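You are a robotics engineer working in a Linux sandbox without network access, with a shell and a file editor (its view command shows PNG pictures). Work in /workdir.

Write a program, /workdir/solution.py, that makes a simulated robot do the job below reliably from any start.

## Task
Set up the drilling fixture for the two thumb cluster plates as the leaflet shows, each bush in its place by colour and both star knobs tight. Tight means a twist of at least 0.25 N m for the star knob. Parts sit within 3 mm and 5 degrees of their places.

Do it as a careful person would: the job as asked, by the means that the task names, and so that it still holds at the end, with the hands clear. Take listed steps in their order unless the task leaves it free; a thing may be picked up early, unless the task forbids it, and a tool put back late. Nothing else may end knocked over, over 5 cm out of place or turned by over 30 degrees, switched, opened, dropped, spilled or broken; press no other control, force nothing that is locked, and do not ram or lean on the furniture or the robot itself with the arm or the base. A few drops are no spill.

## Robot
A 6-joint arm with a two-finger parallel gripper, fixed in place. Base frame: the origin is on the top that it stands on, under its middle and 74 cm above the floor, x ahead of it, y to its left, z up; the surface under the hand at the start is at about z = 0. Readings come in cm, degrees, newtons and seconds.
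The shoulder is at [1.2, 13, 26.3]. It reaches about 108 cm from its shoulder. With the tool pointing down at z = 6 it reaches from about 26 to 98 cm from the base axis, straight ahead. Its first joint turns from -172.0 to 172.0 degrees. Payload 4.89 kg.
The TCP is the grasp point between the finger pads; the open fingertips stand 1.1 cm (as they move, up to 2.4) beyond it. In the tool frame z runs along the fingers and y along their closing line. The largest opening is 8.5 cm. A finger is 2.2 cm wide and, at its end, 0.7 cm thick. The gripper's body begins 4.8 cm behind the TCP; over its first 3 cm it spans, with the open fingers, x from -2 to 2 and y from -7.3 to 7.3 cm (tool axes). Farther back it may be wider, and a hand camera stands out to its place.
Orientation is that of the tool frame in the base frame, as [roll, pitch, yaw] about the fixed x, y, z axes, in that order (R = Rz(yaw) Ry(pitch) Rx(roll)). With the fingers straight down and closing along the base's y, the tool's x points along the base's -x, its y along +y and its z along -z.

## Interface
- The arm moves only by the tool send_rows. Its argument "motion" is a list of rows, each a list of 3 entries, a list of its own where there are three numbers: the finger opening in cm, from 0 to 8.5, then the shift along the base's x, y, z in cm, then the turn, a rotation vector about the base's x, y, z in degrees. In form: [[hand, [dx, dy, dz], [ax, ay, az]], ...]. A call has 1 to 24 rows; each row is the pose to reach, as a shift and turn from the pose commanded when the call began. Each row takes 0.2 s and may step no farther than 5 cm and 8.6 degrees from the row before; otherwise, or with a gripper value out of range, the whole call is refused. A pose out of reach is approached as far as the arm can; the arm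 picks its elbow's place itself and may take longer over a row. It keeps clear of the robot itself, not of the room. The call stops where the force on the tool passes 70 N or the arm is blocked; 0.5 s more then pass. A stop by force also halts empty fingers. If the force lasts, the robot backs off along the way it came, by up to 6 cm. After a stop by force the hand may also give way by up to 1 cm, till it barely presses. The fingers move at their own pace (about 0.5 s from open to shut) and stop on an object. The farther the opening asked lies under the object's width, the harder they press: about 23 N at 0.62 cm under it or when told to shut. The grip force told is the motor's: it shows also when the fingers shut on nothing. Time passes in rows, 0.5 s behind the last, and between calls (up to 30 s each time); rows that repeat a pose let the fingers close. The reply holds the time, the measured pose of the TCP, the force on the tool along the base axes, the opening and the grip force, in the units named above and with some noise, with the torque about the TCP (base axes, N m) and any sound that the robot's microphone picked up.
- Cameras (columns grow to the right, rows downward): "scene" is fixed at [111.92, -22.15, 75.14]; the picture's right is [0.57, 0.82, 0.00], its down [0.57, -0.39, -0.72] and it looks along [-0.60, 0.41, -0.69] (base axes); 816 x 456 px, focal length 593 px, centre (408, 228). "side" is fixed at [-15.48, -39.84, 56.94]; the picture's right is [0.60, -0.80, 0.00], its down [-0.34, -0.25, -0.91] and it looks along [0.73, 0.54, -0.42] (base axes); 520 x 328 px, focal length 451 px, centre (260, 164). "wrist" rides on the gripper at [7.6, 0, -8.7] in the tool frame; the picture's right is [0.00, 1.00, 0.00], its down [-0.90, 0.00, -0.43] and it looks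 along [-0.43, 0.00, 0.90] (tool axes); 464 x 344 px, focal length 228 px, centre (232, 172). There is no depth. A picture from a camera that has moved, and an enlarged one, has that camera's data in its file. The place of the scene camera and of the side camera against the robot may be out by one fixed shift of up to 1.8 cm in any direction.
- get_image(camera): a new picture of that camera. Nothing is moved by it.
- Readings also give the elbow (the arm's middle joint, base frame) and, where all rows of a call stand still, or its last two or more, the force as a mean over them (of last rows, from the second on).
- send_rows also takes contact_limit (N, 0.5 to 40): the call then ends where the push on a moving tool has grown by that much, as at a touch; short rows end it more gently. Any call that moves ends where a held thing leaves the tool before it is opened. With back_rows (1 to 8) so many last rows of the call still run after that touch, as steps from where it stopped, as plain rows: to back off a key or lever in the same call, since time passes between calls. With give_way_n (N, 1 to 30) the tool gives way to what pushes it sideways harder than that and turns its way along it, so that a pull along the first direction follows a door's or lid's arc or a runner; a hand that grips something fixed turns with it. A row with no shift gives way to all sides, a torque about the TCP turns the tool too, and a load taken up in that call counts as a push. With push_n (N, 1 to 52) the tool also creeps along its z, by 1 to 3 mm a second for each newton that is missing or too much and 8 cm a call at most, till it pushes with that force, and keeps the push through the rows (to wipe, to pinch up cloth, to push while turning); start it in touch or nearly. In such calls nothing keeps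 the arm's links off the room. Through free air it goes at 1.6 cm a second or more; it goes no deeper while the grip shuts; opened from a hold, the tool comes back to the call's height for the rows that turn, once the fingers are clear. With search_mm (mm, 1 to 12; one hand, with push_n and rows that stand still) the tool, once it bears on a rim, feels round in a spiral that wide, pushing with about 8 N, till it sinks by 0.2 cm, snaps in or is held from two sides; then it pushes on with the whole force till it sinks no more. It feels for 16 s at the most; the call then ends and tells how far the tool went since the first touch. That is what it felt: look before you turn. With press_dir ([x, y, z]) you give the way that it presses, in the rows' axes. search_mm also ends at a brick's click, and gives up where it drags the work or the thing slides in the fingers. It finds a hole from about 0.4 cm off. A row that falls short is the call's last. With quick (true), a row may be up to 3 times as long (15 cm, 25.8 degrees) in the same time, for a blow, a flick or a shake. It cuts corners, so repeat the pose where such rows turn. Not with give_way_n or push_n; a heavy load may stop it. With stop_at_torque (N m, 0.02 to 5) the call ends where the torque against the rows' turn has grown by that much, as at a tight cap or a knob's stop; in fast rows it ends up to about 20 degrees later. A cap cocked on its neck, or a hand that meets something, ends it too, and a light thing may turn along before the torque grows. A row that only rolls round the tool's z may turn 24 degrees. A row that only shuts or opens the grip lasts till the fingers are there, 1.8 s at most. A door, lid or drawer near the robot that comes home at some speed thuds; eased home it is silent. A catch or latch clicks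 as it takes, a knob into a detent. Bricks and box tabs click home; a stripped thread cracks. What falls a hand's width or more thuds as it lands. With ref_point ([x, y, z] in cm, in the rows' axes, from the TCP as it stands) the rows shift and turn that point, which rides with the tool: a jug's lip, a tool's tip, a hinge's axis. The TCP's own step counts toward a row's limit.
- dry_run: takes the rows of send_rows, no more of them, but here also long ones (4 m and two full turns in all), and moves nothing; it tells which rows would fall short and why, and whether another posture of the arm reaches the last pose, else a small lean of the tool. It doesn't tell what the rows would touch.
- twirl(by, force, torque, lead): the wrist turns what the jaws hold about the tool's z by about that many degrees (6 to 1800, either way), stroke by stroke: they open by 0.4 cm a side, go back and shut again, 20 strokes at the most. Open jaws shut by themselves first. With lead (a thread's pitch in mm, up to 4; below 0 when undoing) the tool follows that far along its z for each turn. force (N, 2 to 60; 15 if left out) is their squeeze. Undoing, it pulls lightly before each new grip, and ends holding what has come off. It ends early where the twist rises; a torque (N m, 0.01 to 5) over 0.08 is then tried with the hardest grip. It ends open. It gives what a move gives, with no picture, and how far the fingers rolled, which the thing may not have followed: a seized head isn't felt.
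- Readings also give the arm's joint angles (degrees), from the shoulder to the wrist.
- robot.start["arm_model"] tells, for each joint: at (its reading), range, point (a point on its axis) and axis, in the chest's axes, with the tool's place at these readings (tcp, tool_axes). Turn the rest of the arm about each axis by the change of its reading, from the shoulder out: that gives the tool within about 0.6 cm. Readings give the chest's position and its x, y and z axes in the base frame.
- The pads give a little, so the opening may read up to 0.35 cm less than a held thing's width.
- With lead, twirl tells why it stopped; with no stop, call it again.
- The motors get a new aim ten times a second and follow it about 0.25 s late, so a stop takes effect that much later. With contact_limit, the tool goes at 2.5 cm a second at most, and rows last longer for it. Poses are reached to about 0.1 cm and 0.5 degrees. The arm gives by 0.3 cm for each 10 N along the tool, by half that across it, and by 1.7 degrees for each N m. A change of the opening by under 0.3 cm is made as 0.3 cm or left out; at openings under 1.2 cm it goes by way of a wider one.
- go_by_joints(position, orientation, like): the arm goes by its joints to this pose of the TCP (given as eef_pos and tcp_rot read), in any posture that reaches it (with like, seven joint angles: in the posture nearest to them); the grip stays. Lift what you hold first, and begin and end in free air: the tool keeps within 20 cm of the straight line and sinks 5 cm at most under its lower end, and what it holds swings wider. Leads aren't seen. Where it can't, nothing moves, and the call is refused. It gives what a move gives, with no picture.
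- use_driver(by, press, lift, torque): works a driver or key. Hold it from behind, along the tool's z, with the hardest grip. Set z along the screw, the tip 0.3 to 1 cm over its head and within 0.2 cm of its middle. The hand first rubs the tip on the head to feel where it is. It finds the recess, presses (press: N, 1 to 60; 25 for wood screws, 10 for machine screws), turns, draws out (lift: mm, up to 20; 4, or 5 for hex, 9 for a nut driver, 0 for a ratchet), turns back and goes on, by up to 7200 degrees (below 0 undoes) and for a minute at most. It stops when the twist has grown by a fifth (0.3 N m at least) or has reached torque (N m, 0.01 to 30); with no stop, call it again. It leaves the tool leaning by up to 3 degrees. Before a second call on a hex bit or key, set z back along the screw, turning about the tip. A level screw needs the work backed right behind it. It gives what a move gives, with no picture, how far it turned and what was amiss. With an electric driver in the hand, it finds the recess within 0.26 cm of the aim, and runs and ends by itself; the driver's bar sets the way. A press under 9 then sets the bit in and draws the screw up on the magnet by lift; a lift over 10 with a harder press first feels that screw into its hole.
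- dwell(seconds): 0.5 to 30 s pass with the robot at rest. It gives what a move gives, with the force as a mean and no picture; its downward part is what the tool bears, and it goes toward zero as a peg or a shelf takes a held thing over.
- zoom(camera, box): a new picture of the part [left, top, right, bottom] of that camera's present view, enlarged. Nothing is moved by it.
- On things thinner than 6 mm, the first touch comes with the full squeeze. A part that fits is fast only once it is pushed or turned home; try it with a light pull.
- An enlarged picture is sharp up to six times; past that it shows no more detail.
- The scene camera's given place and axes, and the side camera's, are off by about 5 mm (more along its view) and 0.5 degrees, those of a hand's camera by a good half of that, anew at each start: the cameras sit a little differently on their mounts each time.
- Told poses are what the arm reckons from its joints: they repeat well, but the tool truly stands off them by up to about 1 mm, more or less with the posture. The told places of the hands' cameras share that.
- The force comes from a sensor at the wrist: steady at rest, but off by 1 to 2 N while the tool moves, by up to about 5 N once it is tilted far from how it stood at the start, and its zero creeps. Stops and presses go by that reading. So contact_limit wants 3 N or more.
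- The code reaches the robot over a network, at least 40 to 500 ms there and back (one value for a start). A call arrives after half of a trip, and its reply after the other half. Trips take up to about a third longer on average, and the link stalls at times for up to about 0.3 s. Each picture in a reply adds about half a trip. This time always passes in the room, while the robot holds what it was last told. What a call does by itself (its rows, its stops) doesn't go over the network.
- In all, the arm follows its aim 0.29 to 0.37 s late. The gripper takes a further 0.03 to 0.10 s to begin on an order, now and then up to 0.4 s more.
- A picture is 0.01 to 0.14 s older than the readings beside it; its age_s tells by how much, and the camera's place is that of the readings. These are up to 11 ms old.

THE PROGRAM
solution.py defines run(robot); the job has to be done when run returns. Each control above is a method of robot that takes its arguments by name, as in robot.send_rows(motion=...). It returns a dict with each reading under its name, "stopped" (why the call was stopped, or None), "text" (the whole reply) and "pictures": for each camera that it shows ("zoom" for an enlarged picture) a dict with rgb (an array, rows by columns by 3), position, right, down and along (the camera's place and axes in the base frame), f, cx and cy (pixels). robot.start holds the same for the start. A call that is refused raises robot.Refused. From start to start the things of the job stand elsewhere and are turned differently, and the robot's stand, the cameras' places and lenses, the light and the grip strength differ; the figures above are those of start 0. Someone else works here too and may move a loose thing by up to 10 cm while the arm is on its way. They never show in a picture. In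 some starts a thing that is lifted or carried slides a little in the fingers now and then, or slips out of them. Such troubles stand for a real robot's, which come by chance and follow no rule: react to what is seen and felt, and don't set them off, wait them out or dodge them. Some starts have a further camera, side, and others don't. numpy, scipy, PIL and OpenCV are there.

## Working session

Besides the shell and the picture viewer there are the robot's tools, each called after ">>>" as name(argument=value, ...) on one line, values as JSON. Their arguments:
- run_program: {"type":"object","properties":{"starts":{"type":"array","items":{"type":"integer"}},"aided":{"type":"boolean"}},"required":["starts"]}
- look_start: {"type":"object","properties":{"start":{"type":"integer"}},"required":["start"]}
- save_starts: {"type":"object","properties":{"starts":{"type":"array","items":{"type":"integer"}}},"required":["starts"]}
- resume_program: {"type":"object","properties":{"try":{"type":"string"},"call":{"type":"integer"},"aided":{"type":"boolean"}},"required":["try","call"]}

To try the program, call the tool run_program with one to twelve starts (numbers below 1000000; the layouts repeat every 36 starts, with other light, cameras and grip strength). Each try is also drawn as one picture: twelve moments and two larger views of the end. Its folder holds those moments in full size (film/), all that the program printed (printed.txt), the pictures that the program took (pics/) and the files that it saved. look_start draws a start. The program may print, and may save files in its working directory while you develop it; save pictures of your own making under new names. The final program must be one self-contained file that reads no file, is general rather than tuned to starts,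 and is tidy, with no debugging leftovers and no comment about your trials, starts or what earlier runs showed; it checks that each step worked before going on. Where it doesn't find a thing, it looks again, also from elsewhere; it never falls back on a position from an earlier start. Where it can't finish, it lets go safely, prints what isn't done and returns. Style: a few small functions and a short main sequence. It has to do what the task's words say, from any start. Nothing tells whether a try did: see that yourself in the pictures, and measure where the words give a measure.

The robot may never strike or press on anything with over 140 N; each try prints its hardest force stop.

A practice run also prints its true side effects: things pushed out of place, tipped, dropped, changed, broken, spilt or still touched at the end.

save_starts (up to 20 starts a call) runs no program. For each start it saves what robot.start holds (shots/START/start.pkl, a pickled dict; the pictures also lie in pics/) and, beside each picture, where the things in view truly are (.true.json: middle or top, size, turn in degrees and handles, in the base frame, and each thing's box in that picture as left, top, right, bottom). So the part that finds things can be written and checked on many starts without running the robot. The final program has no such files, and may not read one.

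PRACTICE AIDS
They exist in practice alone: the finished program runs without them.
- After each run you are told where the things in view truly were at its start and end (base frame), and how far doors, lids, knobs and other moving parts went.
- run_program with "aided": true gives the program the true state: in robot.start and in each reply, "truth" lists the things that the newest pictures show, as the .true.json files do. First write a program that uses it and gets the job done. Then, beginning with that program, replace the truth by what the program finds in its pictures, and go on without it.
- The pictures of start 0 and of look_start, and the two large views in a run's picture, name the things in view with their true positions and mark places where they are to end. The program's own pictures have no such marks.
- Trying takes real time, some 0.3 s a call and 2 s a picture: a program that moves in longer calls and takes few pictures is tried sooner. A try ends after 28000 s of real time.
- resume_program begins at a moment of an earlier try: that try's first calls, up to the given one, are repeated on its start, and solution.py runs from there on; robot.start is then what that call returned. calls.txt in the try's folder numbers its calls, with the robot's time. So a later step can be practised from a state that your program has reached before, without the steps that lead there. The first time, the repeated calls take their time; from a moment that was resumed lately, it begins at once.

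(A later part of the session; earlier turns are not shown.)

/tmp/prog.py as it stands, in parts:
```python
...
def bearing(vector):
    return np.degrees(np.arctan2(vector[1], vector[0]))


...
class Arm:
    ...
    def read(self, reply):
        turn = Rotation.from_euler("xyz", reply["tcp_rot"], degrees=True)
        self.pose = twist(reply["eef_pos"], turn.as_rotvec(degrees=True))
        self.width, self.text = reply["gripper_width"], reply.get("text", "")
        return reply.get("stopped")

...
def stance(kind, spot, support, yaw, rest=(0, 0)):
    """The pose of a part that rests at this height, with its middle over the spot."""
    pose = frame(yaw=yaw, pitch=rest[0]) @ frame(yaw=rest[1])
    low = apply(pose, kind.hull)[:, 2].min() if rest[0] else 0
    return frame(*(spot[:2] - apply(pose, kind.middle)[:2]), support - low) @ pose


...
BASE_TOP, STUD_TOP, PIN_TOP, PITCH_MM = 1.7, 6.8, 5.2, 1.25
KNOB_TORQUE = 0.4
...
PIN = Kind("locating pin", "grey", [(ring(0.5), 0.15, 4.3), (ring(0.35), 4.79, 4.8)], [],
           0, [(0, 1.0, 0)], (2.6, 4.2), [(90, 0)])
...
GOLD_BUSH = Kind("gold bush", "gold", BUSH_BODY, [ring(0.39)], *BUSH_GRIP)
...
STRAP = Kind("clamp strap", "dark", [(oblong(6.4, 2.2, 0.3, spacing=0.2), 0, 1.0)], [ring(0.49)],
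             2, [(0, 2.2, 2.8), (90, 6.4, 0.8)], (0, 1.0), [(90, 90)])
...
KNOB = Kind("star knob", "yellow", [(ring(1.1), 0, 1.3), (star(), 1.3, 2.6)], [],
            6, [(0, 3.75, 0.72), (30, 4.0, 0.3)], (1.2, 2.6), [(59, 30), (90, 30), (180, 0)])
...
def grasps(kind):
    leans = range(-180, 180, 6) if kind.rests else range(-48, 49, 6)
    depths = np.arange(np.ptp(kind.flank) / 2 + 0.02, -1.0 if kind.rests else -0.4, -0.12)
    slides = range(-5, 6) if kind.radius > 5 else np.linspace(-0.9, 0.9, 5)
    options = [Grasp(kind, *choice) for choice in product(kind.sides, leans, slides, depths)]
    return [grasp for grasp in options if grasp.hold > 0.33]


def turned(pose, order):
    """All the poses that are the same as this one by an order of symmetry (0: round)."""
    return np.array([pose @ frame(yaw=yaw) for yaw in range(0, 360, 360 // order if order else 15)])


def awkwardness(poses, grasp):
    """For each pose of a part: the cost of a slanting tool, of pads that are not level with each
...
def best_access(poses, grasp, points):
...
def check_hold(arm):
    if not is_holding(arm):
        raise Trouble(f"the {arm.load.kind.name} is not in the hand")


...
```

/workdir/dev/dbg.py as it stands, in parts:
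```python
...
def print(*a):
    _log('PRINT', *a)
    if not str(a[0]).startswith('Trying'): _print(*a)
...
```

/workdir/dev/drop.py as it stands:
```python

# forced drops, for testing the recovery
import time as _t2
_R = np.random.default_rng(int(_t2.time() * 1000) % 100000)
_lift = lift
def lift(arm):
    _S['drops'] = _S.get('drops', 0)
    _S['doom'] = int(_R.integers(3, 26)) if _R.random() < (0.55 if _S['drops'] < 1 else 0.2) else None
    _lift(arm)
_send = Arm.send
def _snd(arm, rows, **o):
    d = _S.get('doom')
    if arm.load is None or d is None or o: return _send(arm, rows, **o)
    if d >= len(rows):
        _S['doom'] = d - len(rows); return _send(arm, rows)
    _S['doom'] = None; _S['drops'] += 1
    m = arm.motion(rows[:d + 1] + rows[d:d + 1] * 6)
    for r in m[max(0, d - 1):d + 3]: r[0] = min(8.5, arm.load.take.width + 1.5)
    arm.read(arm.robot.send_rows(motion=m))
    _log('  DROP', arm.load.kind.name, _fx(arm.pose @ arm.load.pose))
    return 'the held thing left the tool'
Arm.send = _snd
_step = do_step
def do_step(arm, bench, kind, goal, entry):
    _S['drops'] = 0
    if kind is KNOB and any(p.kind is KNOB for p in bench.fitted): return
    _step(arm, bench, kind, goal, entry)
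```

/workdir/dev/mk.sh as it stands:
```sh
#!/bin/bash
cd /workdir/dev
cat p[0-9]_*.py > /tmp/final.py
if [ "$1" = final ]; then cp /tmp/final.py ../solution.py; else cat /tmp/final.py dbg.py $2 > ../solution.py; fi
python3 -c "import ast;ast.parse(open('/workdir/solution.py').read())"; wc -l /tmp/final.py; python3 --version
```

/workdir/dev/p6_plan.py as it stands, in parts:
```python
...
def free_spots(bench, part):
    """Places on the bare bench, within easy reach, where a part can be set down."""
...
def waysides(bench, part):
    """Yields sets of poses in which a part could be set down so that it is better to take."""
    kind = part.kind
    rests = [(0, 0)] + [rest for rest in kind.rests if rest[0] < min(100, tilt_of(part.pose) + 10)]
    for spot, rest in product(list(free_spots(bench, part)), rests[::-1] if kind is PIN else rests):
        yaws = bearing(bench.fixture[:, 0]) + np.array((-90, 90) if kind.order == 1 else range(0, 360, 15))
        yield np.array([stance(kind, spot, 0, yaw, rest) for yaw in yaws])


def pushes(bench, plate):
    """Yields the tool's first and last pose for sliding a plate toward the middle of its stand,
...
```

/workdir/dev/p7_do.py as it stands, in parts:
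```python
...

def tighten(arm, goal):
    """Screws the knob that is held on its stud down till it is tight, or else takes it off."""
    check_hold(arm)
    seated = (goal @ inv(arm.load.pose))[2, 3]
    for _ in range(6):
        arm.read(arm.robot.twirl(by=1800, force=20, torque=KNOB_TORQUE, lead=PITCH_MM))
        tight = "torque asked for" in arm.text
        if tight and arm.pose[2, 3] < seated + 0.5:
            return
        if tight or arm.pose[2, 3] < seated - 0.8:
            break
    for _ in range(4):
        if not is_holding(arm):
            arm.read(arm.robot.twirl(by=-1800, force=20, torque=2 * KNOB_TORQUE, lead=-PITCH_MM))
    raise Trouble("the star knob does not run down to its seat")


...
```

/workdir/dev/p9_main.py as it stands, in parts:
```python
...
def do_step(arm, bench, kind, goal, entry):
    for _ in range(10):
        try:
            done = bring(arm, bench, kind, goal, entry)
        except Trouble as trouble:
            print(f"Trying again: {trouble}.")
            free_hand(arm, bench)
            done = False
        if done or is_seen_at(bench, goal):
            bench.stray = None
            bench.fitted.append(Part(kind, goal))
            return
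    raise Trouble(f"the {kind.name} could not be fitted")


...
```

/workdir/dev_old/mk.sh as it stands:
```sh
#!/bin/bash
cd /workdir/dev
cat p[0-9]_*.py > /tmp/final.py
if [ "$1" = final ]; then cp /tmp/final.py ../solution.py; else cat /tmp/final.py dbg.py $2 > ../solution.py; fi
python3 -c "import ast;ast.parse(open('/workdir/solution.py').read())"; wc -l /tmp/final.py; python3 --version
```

>>> run_program(starts=[0,8,9,12], aided=true)

```text
start 0: the program ran to its end; ended at 317 s after 253 calls; force stops 0; side effects: none; picture: runs/020_start0/film.png
truly, at the start (base frame, cm): backing board middle [48.5, 28.8, 0.5], turned 2.0 degrees; thumb cluster plate middle [22.6, 12.0, 1.6], turned 16.0 degrees; thumb cluster plate middle [19.9, 20.8, 1.6], turned 18.0 degrees; drill template middle [66.2, 29.6, 0.5], turned 177.0 degrees; wide drill bush middle [69.0, 4.9, 1.0], turned -164.0 degrees; narrow drill bush middle [66.1, 17.5, 1.0], turned 165.0 degrees; narrow drill bush middle [82.5, 27.7, 1.0], turned 157.0 degrees; wide drill bush middle [80.9, 6.8, 1.0], turned -9.0 degrees; locating pin middle [71.8, 20.5, 3.0], turned -1.0 degrees; clamp strap middle [47.8, 8.2, 0.5], turned 151.0 degrees; clamp washer middle [79.8, 20.3, 2.2], turned -1.0 degrees; locating pin middle [75.8, 20.4, 3.0], turned -1.0 degrees; clamp strap middle [69.2, 10.5, 0.5], turned -176.0 degrees; clamp washer middle [83.8, 20.2, 2.2], turned -1.0 degrees; star knob middle [75.5, 39.0, 1.3], turned 83.0 degrees; star knob middle [79.5, 47.3, 1.3], turned 12.0 degrees
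truly, at the end (base frame, cm): backing board middle [50.0, 18.5, 2.3], turned 0.0 degrees; thumb cluster plate middle [50.0, 18.5, 2.9], turned 0.0 degrees; thumb cluster plate middle [50.0, 18.6, 3.2], turned 0.0 degrees; drill template middle [50.0, 18.5, 3.8], turned 0.0 degrees; wide drill bush middle [69.0, 4.9, 1.0], turned -164.0 degrees; narrow drill bush middle [66.1, 17.5, 1.0], turned 165.0 degrees; narrow drill bush middle [82.5, 27.7, 1.0], turned 157.0 degrees; wide drill bush middle [80.9, 6.8, 1.0], turned -9.0 degrees; locating pin middle [44.4, 19.9, 2.8], turned 2.0 degrees; clamp strap middle [47.8, 8.2, 0.5], turned 151.0 degrees; clamp washer middle [79.8, 20.3, 2.2], turned -1.0 degrees; locating pin middle [55.4, 17.2, 2.8], turned 0.0 degrees; clamp strap middle [69.2, 10.5, 0.5], turned -176.0 degrees; clamp washer middle [83.8, 20.2, 2.2], turned -1.0 degrees; star knob middle [75.5, 39.0, 1.3], turned 83.0 degrees; star knob middle [79.5, 47.3, 1.3], turned 12.0 degrees
t=317 retries=0

start 8: the program ran to its end; ended at 365 s after 241 calls; force stops 0; side effects: none; picture: runs/020_start8/film.png
truly, at the start (base frame, cm): backing board middle [37.9, -28.2, 0.5], turned 110.0 degrees; thumb cluster plate middle [26.5, -14.4, 1.6], turned -7.0 degrees; thumb cluster plate middle [27.4, -5.3, 1.6], turned -5.0 degrees; drill template middle [76.4, -31.1, 0.5], turned 151.0 degrees; wide drill bush middle [52.7, -41.2, 1.0], turned 109.0 degrees; narrow drill bush middle [69.2, -35.4, 1.0], turned 146.0 degrees; narrow drill bush middle [72.4, -50.7, 1.6], turned -45.0 degrees; wide drill bush middle [58.0, -48.4, 1.0], turned 175.0 degrees; locating pin middle [67.0, -39.1, 3.0], turned -45.0 degrees; clamp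 strap middle [68.0, -59.0, 0.5], turned -154.0 degrees; clamp washer middle [72.6, -44.7, 2.2], turned -45.0 degrees; locating pin middle [69.8, -41.9, 3.0], turned -45.0 degrees; clamp strap middle [91.5, -31.6, 0.5], turned -122.0 degrees; clamp washer middle [75.5, -47.6, 2.2], turned -45.0 degrees; star knob middle [82.4, -44.5, 1.3], turned -60.0 degrees; star knob middle [87.2, -38.6, 1.3], turned -39.0 degrees
truly, at the end (base frame, cm): backing board middle [51.9, -25.8, 2.3], turned -45.0 degrees; thumb cluster plate middle [52.0, -25.8, 2.9], turned -45.0 degrees; thumb cluster plate middle [52.0, -25.8, 3.2], turned -45.0 degrees; drill template middle [51.9, -25.8, 3.8], turned -45.0 degrees; wide drill bush middle [52.7, -41.2, 1.0], turned 109.0 degrees; narrow drill bush middle [69.2, -35.4, 1.0], turned 146.0 degrees; narrow drill bush middle [72.4, -50.7, 1.6], turned -45.0 degrees; wide drill bush middle [58.0, -48.4, 1.0], turned 175.0 degrees; locating pin middle [49.0, -20.8, 2.8], turned -41.0 degrees; clamp strap middle [68.0, -59.0, 0.5], turned -154.0 degrees; clamp washer middle [72.6, -44.7, 2.2], turned -45.0 degrees; locating pin middle [54.9, -30.5, 2.8], turned -45.0 degrees; clamp strap middle [91.5, -31.6, 0.5], turned -122.0 degrees; clamp washer middle [75.5, -47.6, 2.2], turned -45.0 degrees; star knob middle [82.4, -44.5, 1.3], turned -60.0 degrees; star knob middle [87.2, -38.6, 1.3], turned -39.0 degrees
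t=364 retries=1

start 9: the program ran to its end; ended at 258 s after 207 calls; force stops 0; side effects: none; picture: runs/020_start9/film.png
truly, at the start (base frame, cm): backing board middle [53.9, 4.3, 0.5], turned -50.0 degrees; thumb cluster plate middle [24.5, 7.4, 1.6], turned -76.0 degrees; thumb cluster plate middle [33.4, 9.9, 1.6], turned -74.0 degrees; drill template middle [68.7, -13.4, 0.5], turned -41.0 degrees; wide drill bush middle [52.9, -35.3, 1.0], turned -144.0 degrees; narrow drill bush middle [49.3, -31.2, 1.0], turned 79.0 degrees; narrow drill bush middle [71.1, -40.1, 1.0], turned -79.0 degrees; wide drill bush middle [60.4, -44.1, 1.0], turned -63.0 degrees; locating pin middle [67.0, -24.9, 3.0], turned -45.0 degrees; clamp strap middle [46.8, -23.2, 0.5], turned 176.0 degrees; clamp washer middle [72.6, -30.6, 2.2], turned -45.0 degrees; locating pin middle [69.8, -27.8, 3.0], turned -45.0 degrees; clamp strap middle [81.1, -23.5, 0.5], turned -43.0 degrees; clamp washer middle [75.5, -33.4, 2.2], turned -45.0 degrees; star knob middle [80.4, -36.8, 1.3], turned -174.0 degrees; star knob middle [89.7, -24.3, 1.3], turned 47.0 degrees
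truly, at the end (base frame, cm): backing board middle [52.0, -11.7, 2.3], turned -45.0 degrees; thumb cluster plate middle [51.9, -11.7, 3.2], turned -45.0 degrees; thumb cluster plate middle [51.9, -11.7, 2.9], turned -45.0 degrees; drill template middle [52.0, -11.7, 3.8], turned -45.0 degrees; wide drill bush middle [52.9, -35.3, 1.0], turned -144.0 degrees; narrow drill bush middle [49.3, -31.2, 1.0], turned 79.0 degrees; narrow drill bush middle [71.1, -40.1, 1.0], turned -79.0 degrees; wide drill bush middle [60.4, -44.1, 1.0], turned -63.0 degrees; locating pin middle [49.0, -6.7, 2.8], turned -45.0 degrees; clamp strap middle [46.8, -23.2, 0.5], turned 176.0 degrees; clamp washer middle [72.6, -30.6, 2.2], turned -45.0 degrees; locating pin middle [54.9, -16.4, 2.8], turned -45.0 degrees; clamp strap middle [81.1, -23.5, 0.5], turned -43.0 degrees; clamp washer middle [75.5, -33.4, 2.2], turned -45.0 degrees; star knob middle [80.4, -36.8, 1.3], turned -174.0 degrees; star knob middle [89.7, -24.3, 1.3], turned 47.0 degrees
t=258 retries=0

start 12: the program ran to its end; ended at 280 s after 207 calls; force stops 0; side effects: none; picture: runs/020_start12/film.png
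truly, at the start (base frame, cm): backing board middle [40.4, -25.6, 0.5], turned -90.0 degrees; thumb cluster plate middle [21.2, -8.0, 1.6], turned -104.0 degrees; thumb cluster plate middle [30.1, -10.1, 1.6], turned -102.0 degrees; drill template middle [39.9, -45.3, 0.5], turned -98.0 degrees; wide drill bush middle [9.1, -55.6, 1.0], turned 157.0 degrees; narrow drill bush middle [10.1, -44.7, 1.0], turned -80.0 degrees; narrow drill bush middle [9.1, -63.2, 1.0], turned 149.0 degrees; wide drill bush middle [16.1, -65.9, 1.0], turned -150.0 degrees; locating pin middle [29.7, -55.0, 3.0], turned -90.0 degrees; clamp strap middle [39.2, -63.6, 0.5], turned 111.0 degrees; clamp washer middle [29.7, -63.0, 2.2], turned -90.0 degrees; locating pin middle [29.7, -59.0, 3.0], turned -90.0 degrees; clamp strap middle [54.1, -64.8, 0.5], turned 88.0 degrees; clamp washer middle [29.7, -67.0, 2.2], turned -90.0 degrees; star knob middle [34.0, -73.3, 1.3], turned -13.0 degrees; star knob middle [46.6, -69.1, 1.3], turned -127.0 degrees
truly, at the end (base frame, cm): backing board middle [28.5, -35.1, 2.3], turned -90.0 degrees; thumb cluster plate middle [28.5, -35.1, 3.2], turned -90.0 degrees; thumb cluster plate middle [28.5, -35.1, 2.9], turned -90.0 degrees; drill template middle [28.5, -35.1, 3.8], turned -90.0 degrees; wide drill bush middle [9.1, -55.6, 1.0], turned 157.0 degrees; narrow drill bush middle [10.1, -44.7, 1.0], turned -80.0 degrees; narrow drill bush middle [9.1, -63.2, 1.0], turned 149.0 degrees; wide drill bush middle [16.1, -65.9, 1.0], turned -150.0 degrees; locating pin middle [29.9, -29.5, 2.8], turned -89.0 degrees; clamp strap middle [39.2, -63.6, 0.5], turned 111.0 degrees; clamp washer middle [29.7, -63.0, 2.2], turned -90.0 degrees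; locating pin middle [27.2, -40.5, 2.8], turned -90.0 degrees; clamp strap middle [54.1, -64.8, 0.5], turned 88.0 degrees; clamp washer middle [29.7, -67.0, 2.2], turned -90.0 degrees; star knob middle [34.0, -73.3, 1.3], turned -13.0 degrees; star knob middle [46.6, -69.1, 1.3], turned -127.0 degrees
t=280 retries=0
```

```bash
cd /workdir; for s in 8 9 12; do echo == $s; grep -E "plan (thumb|drill|backing)|HUNT|slide|PRINT|go_to|stopped" runs/020_start$s/log.txt | cut -c1-210; done; cat /tmp/b.txt | head -1 >/dev/null; cd dev; cat > c24.py <<'EOF'
from c21 import *
for kind,r0,r1 in ((GOLD_BUSH,(180,0),(90,0)),(STRAP,(90,90),(0,0))):
    o=turned(stance(kind,np.array([50,0,0.]),0,0,r0),kind.order); g=np.array([stance(kind,np.array([50,0,0.]),0,y,r1) for y in range(0,360,15)])
    G=[x for x in grasps(kind) if awkwardness(o,x).min()+awkwardness(g,x).min()<99]
    print(len(G),{x.style[:2] for x in G})
    E=np.zeros((0,3))
    print(sum(best_access(o,x,E) is not None for x in G),sum(best_access(g,x,E) is not None for x in G))
EOF
python3 c24.py
```

```text
== 8
  85.0 c56       send_rows {'contact_limit': 8} | stopped in row 5: the force on the tool changed by as much as was asked; the commanded pose now lies on the row's line, as far along as the tool got [-5.48  1.3
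  92.2 c57       send_rows {'push_n': 10, 'search_mm': 4, 'press_dir': [0, 0, -1]} | stopped in row 3: it sank and bears again, or is held from two sides; the commanded pose is now the measured one [-5.67  1.27
 136.6 c91     plan backing board [ -8.22 -11.66   0.  ] tilt 0 to [-0.   0.   1.8] 0 cpu 0.5 dry 0 slant 0/0 tool [-0.    0.    2.19] take 0.6/6.80 leave 0.0/6.80
 159.2 c102      send_rows {} | stopped in row 17: the held thing left the tool; the commanded pose is now the measured one [-1.12 -1.74 10.1 ] [-0.9  0.   0.6] w 0.0 []
 159.2 c102  PRINT Trying again: a move was stopped (stopped in row 17: the held thing left the tool; the commanded pose is now the measured one).
 177.8 c117    HUNT backing board at [-1.15 -1.78  2.  ] cpu 3 ('mid', array([ 48.48, -25.93,   2.17]), 'fx', array([-2.32, -2.58,  2.17]), 'tilt 0 share 0.90') truth [([48.5, -26.0, 2.3], 0)]
 177.8 c118    plan backing board [-2.32 -2.58  1.72] tilt 0 to [-0.   0.   1.8] 0 cpu 0.2 dry 0 slant 0/0 tool [-1.    0.    2.19] take 0.2/6.80 leave 0.0/6.80
 217.2 c143    plan thumb cluster plate [-26.07  -9.97   1.4 ] tilt 0 to [-0.   0.   2.7] 0 cpu 0.4 dry 0 slant 12/12 tool [0.35 0.   1.66] take 0.6/6.80 leave 1.8/6.80
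 252.0 c168    plan thumb cluster plate [-31.89  -2.9    1.4 ] tilt 0 to [-0.  0.  3.] 0 cpu 0.3 dry 0 slant 18/18 tool [0.52 0.   1.62] take 0.7/6.80 leave 2.3/6.80
 286.0 c192    plan drill template [21.02 13.54  0.  ] tilt 0 to [-0.   0.   3.3] 0 cpu 1.0 dry 0 None
 286.0 c193    plan drill template [21.02 13.54  0.  ] tilt 0 to [  4.83 -20.5    0.  ] 0 cpu 0.4 dry 0 slant 0/0 tool [0.   0.   2.19] take 0.0/6.80 leave 0.2/6.80
 310.9 c206      send_rows {'contact_limit': 4} | stopped in row 7: the force on the tool changed by as much as was asked; the commanded pose now lies on the row's line, as far along as the tool got [  4.9  -20
 329.8 c221    HUNT drill template at [  4.85 -20.51   2.  ] cpu 3 ('mid', array([ 40.97, -43.64,   0.42]), 'fx', array([  4.88, -20.41,   0.42]), 'tilt 0 share 0.86') truth [([41.0, -43.7, 0.5], 0)]
 329.8 c222    plan drill template [  4.88 -20.41  -0.08] tilt 0 to [-0.   0.   3.3] 0 cpu 0.2 dry 0 slant 0/0 tool [0.   0.   2.31] take 0.4/6.80 leave 0.0/6.80
== 9
  68.1 c57       send_rows {'contact_limit': 8} | stopped in row 8: the force on the tool changed by as much as was asked; the commanded pose now lies on the row's line, as far along as the tool got [-5.64  1.3
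 107.3 c91     plan backing board [-9.94 12.65 -0.  ] tilt 0 to [-0.   0.   1.8] 0 cpu 0.4 dry 0 slant 0/0 tool [0.   0.   2.19] take 0.1/6.80 leave 0.0/6.80
 138.5 c116    plan thumb cluster plate [-28.34   2.12   1.4 ] tilt 0 to [-0.   0.   2.7] 0 cpu 0.4 dry 0 slant 0/0 tool [-0.   0.   1.7] take 0.2/6.80 leave 1.1/6.80
 170.9 c140    plan thumb cluster plate [-32.9  -5.9   1.4] tilt 0 to [-0.  0.  3.] 0 cpu 0.2 dry 0 None
 184.4 c148    slide True
 197.1 c160    HUNT thumb cluster plate at [-29.83  -0.74   2.  ] cpu 3 ('mid', array([30.01,  8.73,  1.44]), 'fx', array([-29.99,  -1.13,   1.44]), 'tilt 0 share 0.96') truth [([29.9, 8.8, 1.6], 0), ([52.0, -1
 197.1 c162    plan thumb cluster plate [-29.99  -1.13   1.29] tilt 0 to [-0.  0.  3.] 0 cpu 0.6 dry 1 slant 24/24 tool [-0.68  0.    1.56] take 1.7/6.80 leave 2.8/6.80
 230.0 c187    plan drill template [13.06 10.66 -0.  ] tilt 0 to [-0.   0.   3.3] 0 cpu 0.4 dry 0 slant 0/0 tool [0.   0.   2.19] take 0.1/6.80 leave 0.0/6.80
 252.8 c203      send_rows {'contact_limit': 8} | stopped in row 10: the force on the tool changed by as much as was asked; the commanded pose now lies on the row's line, as far along as the tool got [ 0.05 -0.
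== 12
  70.2 c57       send_rows {'contact_limit': 8} | stopped in row 8: the force on the tool changed by as much as was asked; the commanded pose now lies on the row's line, as far along as the tool got [-5.59  1.3
 112.9 c91     plan backing board [-9.39 11.87  0.  ] tilt 0 to [-0.  -0.   1.8] 0 cpu 0.4 dry 0 slant 0/0 tool [0.   0.   2.19] take 0.1/6.80 leave 0.0/6.80
 137.2 c107      send_rows {'contact_limit': 8} | stopped in row 15: the force on the tool changed by as much as was asked; the commanded pose now lies on the row's line, as far along as the tool got [ 0.05 -0.
 145.7 c116    plan thumb cluster plate [-24.87   1.64   1.4 ] tilt 0 to [-0.  -0.   2.7] 0 cpu 0.4 dry 0 slant 12/12 tool [1.35 0.   1.66] take 0.5/6.80 leave 1.8/6.80
 180.2 c140    plan thumb cluster plate [-26.95  -7.3    1.4 ] tilt 0 to [-0. -0.  3.] 0 cpu 0.2 dry 0 None
 199.9 c149    slide True
 215.2 c161    HUNT thumb cluster plate at [-25.49  -1.48   2.  ] cpu 3 ('mid', array([26.51, -9.5 ,  1.48]), 'fx', array([-25.55,  -1.97,   1.48]), 'tilt 0 share 0.99') truth [([26.5, -9.4, 1.6], 0), ([28.5, -
 215.2 c162    plan thumb cluster plate [-25.55  -1.97   1.33] tilt 0 to [-0. -0.  3.] 0 cpu 0.3 dry 0 slant 36/36 tool [ 0.98 -0.    1.38] take 1.3/6.80 leave 3.0/6.80
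 250.5 c187    plan drill template [10.29 11.38  0.  ] tilt 0 to [-0.  -0.   3.3] 0 cpu 0.4 dry 0 slant 0/0 tool [-0.    0.    2.19] take 0.1/6.80 leave 0.0/6.80
62 {((0, 1.95, 0), -138), ((0, 1.95, 0), -132)}
6 15
130 {((90, 6.4, 0.8), 48), ((90, 6.4, 0.8), -48), ((90, 6.4, 0.8), -42), ((90, 6.4, 0.8), 42)}
31 0
```

```bash
cd /workdir/dev; python3 - <<'EOF'
s=open('p6_plan.py').read()
s=s.replace('''    for spot, rest in product(list(free_spots(bench, part)), rests[::-1] if kind is PIN else rests):
        yaws = bearing(bench.fixture[:, 0]) + np.array((-90, 90) if kind.order == 1 else range(0, 360, 15))
        yield np.array([stance(kind, spot, 0, yaw, rest) for yaw in yaws])
''','''    yaws = bearing(bench.fixture[:, 0]) + np.array((-90, 90) if kind.order == 1 else range(0, 360, 15))
    for spot, rest in product(list(free_spots(bench, part)), rests[::-1] if kind is PIN else rests):
        for fall in (0, 0.7) if rest[0] == 90 or kind is STRAP else (0,):
            yield np.array([stance(kind, spot, fall, yaw, rest) for yaw in yaws])
''')
open('p6_plan.py','w').write(s)
s=open('drop.py').read()
s=s.replace("    if kind is KNOB and any(p.kind is KNOB for p in bench.fitted): return\n    _step(arm, bench, kind, goal, entry)","""    try: _step(arm, bench, kind, goal, entry)
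    except Trouble as t: print('FAILED', t); bench.stray = None""")
s+='''
def tighten(arm, goal):
    check_hold(arm); arm.read(arm.robot.twirl(by=400, force=20, torque=KNOB_TORQUE, lead=PITCH_MM))
'''
s=s.replace("for _ in range(10)","")
open('drop.py','w').write(s)
EOF
(python3 c23.py 0 > /tmp/a.txt 2>&1 & python3 c23.py 1 > /tmp/b.txt 2>&1; wait); cat /tmp/a.txt /tmp/b.txt | grep -E "180|strap"; ./mk.sh dev drop.py
```

```text
gold bush (180, 0)  >90 42/48(1.9,3.8) >0 48/42(1.6,3.2) GOAL 0/0(0.0,0.1) 5s | >90 42/48(1.9,3.8) >0 48/42(1.6,3.2) GOAL 0/0(0.0,0.0) 5s | >90 42/48(1.9,3.8) >0 48/42(1.6,3.2) GOAL 0/0(0.0,0.1) 6s | >90 42/48(2.7,3.8) >0 48/42(1.6,3.2) GOAL 0/0(0.0,0.1) 6s
clamp strap (90, 90)  >0 48/42(1.6,3.3) GOAL 0/0(0.3,0.0) 2s | >0 42/48(3.3,1.6) GOAL 0/0(0.3,0.0) 1s | >0 42/48(1.6,4.0) GOAL 0/0(0.3,0.0) 1s | >0 48/42(1.7,3.3) GOAL 0/0(0.3,0.0) 2s
star knob (180, 0)  STUCK 3s | STUCK 3s | STUCK 3s | STUCK 3s
1560 /tmp/final.py
Python 3.13.15
```

>>> run_program(starts=[1,3,6,10,14,17], aided=true)

```text
start 1: the program ran to its end; ended at 2387 s after 1437 calls; force stops 0; side effects: none; picture: runs/021_start1/film.png
truly, at the start (base frame, cm): backing board middle [55.7, -13.5, 0.5], turned -41.0 degrees; thumb cluster plate middle [32.9, -4.2, 1.6], turned -29.0 degrees; thumb cluster plate middle [37.2, 3.9, 1.6], turned -27.0 degrees; drill template middle [38.8, -32.7, 0.5], turned -50.0 degrees; wide drill bush middle [47.8, -42.2, 1.0], turned -91.0 degrees; narrow drill bush middle [52.8, -40.9, 1.0], turned -124.0 degrees; narrow drill bush middle [65.6, -57.4, 1.0], turned -62.0 degrees; wide drill bush middle [54.0, -57.5, 1.0], turned -67.0 degrees; locating pin middle [68.2, -39.1, 3.0], turned -47.0 degrees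; clamp strap middle [76.4, -34.3, 0.5], turned -27.0 degrees; clamp washer middle [73.7, -44.9, 2.2], turned -47.0 degrees; locating pin middle [70.9, -42.0, 3.0], turned -47.0 degrees; clamp strap middle [67.9, -26.6, 0.5], turned -24.0 degrees; clamp washer middle [76.4, -47.8, 2.2], turned -47.0 degrees; star knob middle [79.8, -41.3, 1.3], turned 142.0 degrees; star knob middle [87.8, -39.1, 1.3], turned -42.0 degrees
truly, at the end (base frame, cm): backing board middle [51.9, -25.8, 2.3], turned -45.0 degrees; thumb cluster plate middle [51.9, -25.8, 2.9], turned -45.0 degrees; thumb cluster plate middle [51.9, -25.8, 3.2], turned -45.0 degrees; drill template middle [52.0, -25.8, 3.8], turned -45.0 degrees; wide drill bush middle [48.5, -24.2, 4.4], turned -91.0 degrees; narrow drill bush middle [51.9, -23.9, 4.4], turned -93.0 degrees; narrow drill bush middle [51.6, -27.3, 4.4], turned -137.0 degrees; wide drill bush middle [55.0, -27.0, 4.4], turned -53.0 degrees; locating pin middle [49.0, -20.9, 2.8], turned -39.0 degrees; clamp strap middle [59.0, -32.8, 4.8], turned -45.0 degrees; clamp washer middle [56.2, -28.8, 4.5], turned -44.0 degrees; locating pin middle [54.9, -30.5, 2.8], turned -44.0 degrees; clamp strap middle [45.0, -19.0, 4.8], turned -46.0 degrees; clamp washer middle [45.0, -18.9, 5.5], turned -47.0 degrees; star knob middle [45.0, -18.9, 7.6], turned 35.0 degrees; star knob middle [58.9, -32.7, 7.6], turned -84.0 degrees
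FAILED the clamp washer could not be fitted
t=2387 retries=19

start 3: the program ran to its end; ended at 378 s after 288 calls; force stops 0; side effects: dj bush3 is still touched; picture: runs/021_start3/film.png
truly, at the start (base frame, cm): backing board middle [47.1, 35.8, 0.5], turned 9.0 degrees; thumb cluster plate middle [27.1, 16.5, 1.6], turned 26.0 degrees; thumb cluster plate middle [22.8, 24.6, 1.6], turned 28.0 degrees; drill template middle [66.5, 35.4, 0.5], turned 13.0 degrees; wide drill bush middle [63.3, 3.2, 1.0], turned 157.0 degrees; narrow drill bush middle [70.5, 26.9, 1.0], turned 42.0 degrees; narrow drill bush middle [78.1, 6.1, 1.0], turned -171.0 degrees; wide drill bush middle [73.0, 1.9, 1.0], turned -119.0 degrees; locating pin middle [76.4, 25.6, 3.0], turned 4.0 degrees; clamp strap middle [63.5, 15.1, 0.5], turned -4.0 degrees; clamp washer middle [84.4, 26.1, 2.2], turned 4.0 degrees; locating pin middle [80.4, 25.8, 3.0], turned 4.0 degrees; clamp strap middle [80.1, 37.3, 0.5], turned -67.0 degrees; clamp washer middle [88.4, 26.3, 2.2], turned 4.0 degrees; star knob middle [84.7, 45.9, 1.3], turned 66.0 degrees; star knob middle [75.8, 46.0, 1.3], turned 18.0 degrees
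truly, at the end (base frame, cm): backing board middle [55.0, 23.5, 2.3], turned 0.0 degrees; thumb cluster plate middle [55.1, 23.5, 2.9], turned 0.0 degrees; thumb cluster plate middle [55.0, 23.5, 3.2], turned 0.0 degrees; drill template middle [55.0, 23.5, 3.8], turned 0.0 degrees; wide drill bush middle [51.5, 22.2, 4.4], turned 156.0 degrees; narrow drill bush middle [70.5, 26.9, 1.0], turned 42.0 degrees; narrow drill bush middle [78.1, 6.1, 1.0], turned -171.0 degrees; wide drill bush middle [68.7, 5.8, 4.5], turned 145.0 degrees; locating pin middle [49.4, 24.9, 2.8], turned 13.0 degrees; clamp strap middle [63.5, 15.1, 0.5], turned -4.0 degrees; clamp washer middle [84.4, 26.1, 2.2], turned 4.0 degrees; locating pin middle [60.4, 22.2, 2.8], turned 11.0 degrees; clamp strap middle [80.1, 37.3, 0.5], turned -67.0 degrees; clamp washer middle [88.4, 26.3, 2.2], turned 4.0 degrees; star knob middle [84.7, 45.9, 1.3], turned 66.0 degrees; star knob middle [75.8, 46.0, 1.3], turned 18.0 degrees
Stopped: row 2 steps farther than a row can; nothing moved. Not fitted: gold bush, black bush, black bush, clamp strap, clamp strap, clamp washer, clamp washer, star knob, star knob.
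t=377 retries=4

start 6: the program ran to its end; ended at 226 s after 230 calls; force stops 0; side effects: dj pin1 is still touched; picture: runs/021_start6/film.png
truly, at the start (base frame, cm): backing board middle [45.7, 40.4, 0.5], turned -5.0 degrees; thumb cluster plate middle [29.3, 18.0, 1.6], turned 3.0 degrees; thumb cluster plate middle [28.7, 27.2, 1.6], turned 5.0 degrees; drill template middle [72.9, 41.3, 0.5], turned 6.0 degrees; wide drill bush middle [70.1, 19.4, 1.0], turned -131.0 degrees; narrow drill bush middle [80.8, 34.8, 1.0], turned 47.0 degrees; narrow drill bush middle [82.3, 10.5, 1.0], turned 173.0 degrees; wide drill bush middle [90.0, 15.7, 1.0], turned 151.0 degrees; locating pin middle [79.9, 29.7, 3.0], turned 0.0 degrees; clamp strap middle [63.2, 3.8, 0.5], turned 50.0 degrees; clamp washer middle [87.9, 29.7, 2.2], turned 0.0 degrees; locating pin middle [83.9, 29.7, 3.0], turned 0.0 degrees; clamp strap middle [61.7, 17.7, 0.5], turned -117.0 degrees; clamp washer middle [91.9, 29.7, 2.2], turned 0.0 degrees; star knob middle [85.7, 52.0, 1.3], turned -134.0 degrees; star knob middle [93.0, 49.5, 1.3], turned -178.0 degrees
truly, at the end (base frame, cm): backing board middle [45.7, 40.4, 0.5], turned -5.0 degrees; thumb cluster plate middle [29.3, 18.0, 1.6], turned 3.0 degrees; thumb cluster plate middle [28.7, 27.2, 1.6], turned 5.0 degrees; drill template middle [72.9, 41.3, 0.5], turned 6.0 degrees; wide drill bush middle [70.1, 19.4, 1.0], turned -131.0 degrees; narrow drill bush middle [80.8, 34.8, 1.0], turned 47.0 degrees; narrow drill bush middle [82.3, 10.5, 1.0], turned 173.0 degrees; wide drill bush middle [90.0, 15.7, 1.0], turned 151.0 degrees; locating pin middle [54.3, 29.9, 2.8], turned 0.0 degrees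; clamp strap middle [63.2, 3.8, 0.5], turned 50.0 degrees; clamp washer middle [87.9, 29.7, 2.2], turned 0.0 degrees; locating pin middle [70.0, 27.1, 10.7], turned -25.0 degrees; clamp strap middle [61.7, 17.7, 0.5], turned -117.0 degrees; clamp washer middle [91.9, 29.7, 2.2], turned 0.0 degrees; star knob middle [85.7, 52.0, 1.3], turned -134.0 degrees; star knob middle [93.0, 49.5, 1.3], turned -178.0 degrees
Stopped: row 1 steps farther than a row can; nothing moved. Not fitted: locating pin, backing board, thumb cluster plate, thumb cluster plate, drill template, gold bush, gold bush, black bush, black bush, clamp strap, clamp strap, clamp washer, clamp washer, star knob, star knob.
t=226 retries=2

start 10: the simulator could not run this start; take another

start 14: the simulator could not run this start; take another

start 17: the program ran to its end; ended at 1206 s after 751 calls; force stops 0; side effects: none; picture: runs/021_start17/film.png
truly, at the start (base frame, cm): backing board middle [50.4, 10.3, 0.5], turned 1.0 degrees; thumb cluster plate middle [29.1, 15.8, 1.6], turned -24.0 degrees; thumb cluster plate middle [32.7, 24.3, 1.6], turned -22.0 degrees; drill template middle [62.6, 36.3, 0.5], turned -2.0 degrees; wide drill bush middle [72.6, 17.0, 1.0], turned -74.0 degrees; narrow drill bush middle [64.8, 14.1, 1.0], turned -98.0 degrees; narrow drill bush middle [95.5, 20.6, 0.9], turned -66.0 degrees; wide drill bush middle [86.6, 29.2, 1.0], turned -134.0 degrees; locating pin middle [79.9, 24.7, 3.0], turned 0.0 degrees; clamp strap middle [65.3, 7.7, 0.5], turned 175.0 degrees; clamp washer middle [87.9, 24.7, 2.2], turned 0.0 degrees; locating pin middle [83.9, 24.7, 3.0], turned 0.0 degrees; clamp strap middle [86.2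, 36.4, 0.5], turned -140.0 degrees; clamp washer middle [91.9, 24.7, 2.2], turned 0.0 degrees; star knob middle [95.5, 34.4, 1.3], turned 24.0 degrees; star knob middle [88.2, 44.5, 1.3], turned 107.0 degrees
truly, at the end (base frame, cm): backing board middle [59.9, 23.5, 2.3], turned 0.0 degrees; thumb cluster plate middle [59.9, 23.5, 3.2], turned 0.0 degrees; thumb cluster plate middle [59.9, 23.5, 2.9], turned 0.0 degrees; drill template middle [59.9, 23.5, 3.8], turned 0.0 degrees; wide drill bush middle [56.4, 22.2, 4.4], turned -180.0 degrees; narrow drill bush middle [58.6, 24.7, 4.4], turned -85.0 degrees; narrow drill bush middle [60.7, 22.1, 4.4], turned -167.0 degrees; wide drill bush middle [63.0, 24.7, 4.4], turned 95.0 degrees; locating pin middle [54.3, 24.9, 2.8], turned 1.0 degrees; clamp strap middle [50.1, 23.5, 4.8], turned -180.0 degrees; clamp washer middle [50.1, 23.5, 5.5], turned 0.0 degrees; locating pin middle [65.3, 22.2, 2.8], turned 5.0 degrees; clamp strap middle [69.6, 23.5, 4.8], turned -180.0 degrees; clamp washer middle [69.7, 23.5, 5.5], turned 1.0 degrees; star knob middle [69.7, 23.5, 7.7], turned 4.0 degrees; star knob middle [50.1, 23.5, 7.6], turned 64.0 degrees
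t=1206 retries=8
```

```bash
cd /workdir; ls; ls dev; wc -l dev/p*_*.py; cat dev/mk.sh; ls runs | tail -20
```

```text
dev
dev_old
leaf.py
lg.sh
montage.py
pics
runs
shots
solution.py
start0
tr.py
c1.py
c10.py
c11.py
c12.py
c13.py
c14.py
c15.py
c16.py
c17.py
c18.py
c19.py
c2.py
c20.py
c21.py
c22.py
c23.py
c24.py
c3.py
c4.py
c5.py
c6.py
c7.py
c8.py
c9.py
cal.pkl
d1.py
d3.py
d4.py
d5.py
d6.py
dbg.py
devlib.py
drop.py
e0.npy
e1.py
e2.py
e3.py
e4.py
lay.py
m1.py
m2.py
m3.py
m4.py
m5.py
meas.py
mk.sh
p1_arm.py
p2_pic.py
p3_parts.py
p4_see.py
p5_bench.py
p6_plan.py
p7_do.py
p9_main.py
short.py
x0.py
  191 dev/p1_arm.py
  145 dev/p2_pic.py
  139 dev/p3_parts.py
  262 dev/p4_see.py
  173 dev/p5_bench.py
  224 dev/p6_plan.py
  383 dev/p7_do.py
   43 dev/p9_main.py
 1560 total
#!/bin/bash
cd /workdir/dev
cat p[0-9]_*.py > /tmp/final.py
if [ "$1" = final ]; then cp /tmp/final.py ../solution.py; else cat /tmp/final.py dbg.py $2 > ../solution.py; fi
python3 -c "import ast;ast.parse(open('/workdir/solution.py').read())"; wc -l /tmp/final.py; python3 --version
013_start5
013_start7
013_start8
013_start9
014_start9
015_start9
016_start1
017_start0
018_start0
019_start9
020_start0
020_start12
020_start8
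020_start9
021_start1
021_start10
021_start14
021_start17
021_start3
021_start6
```

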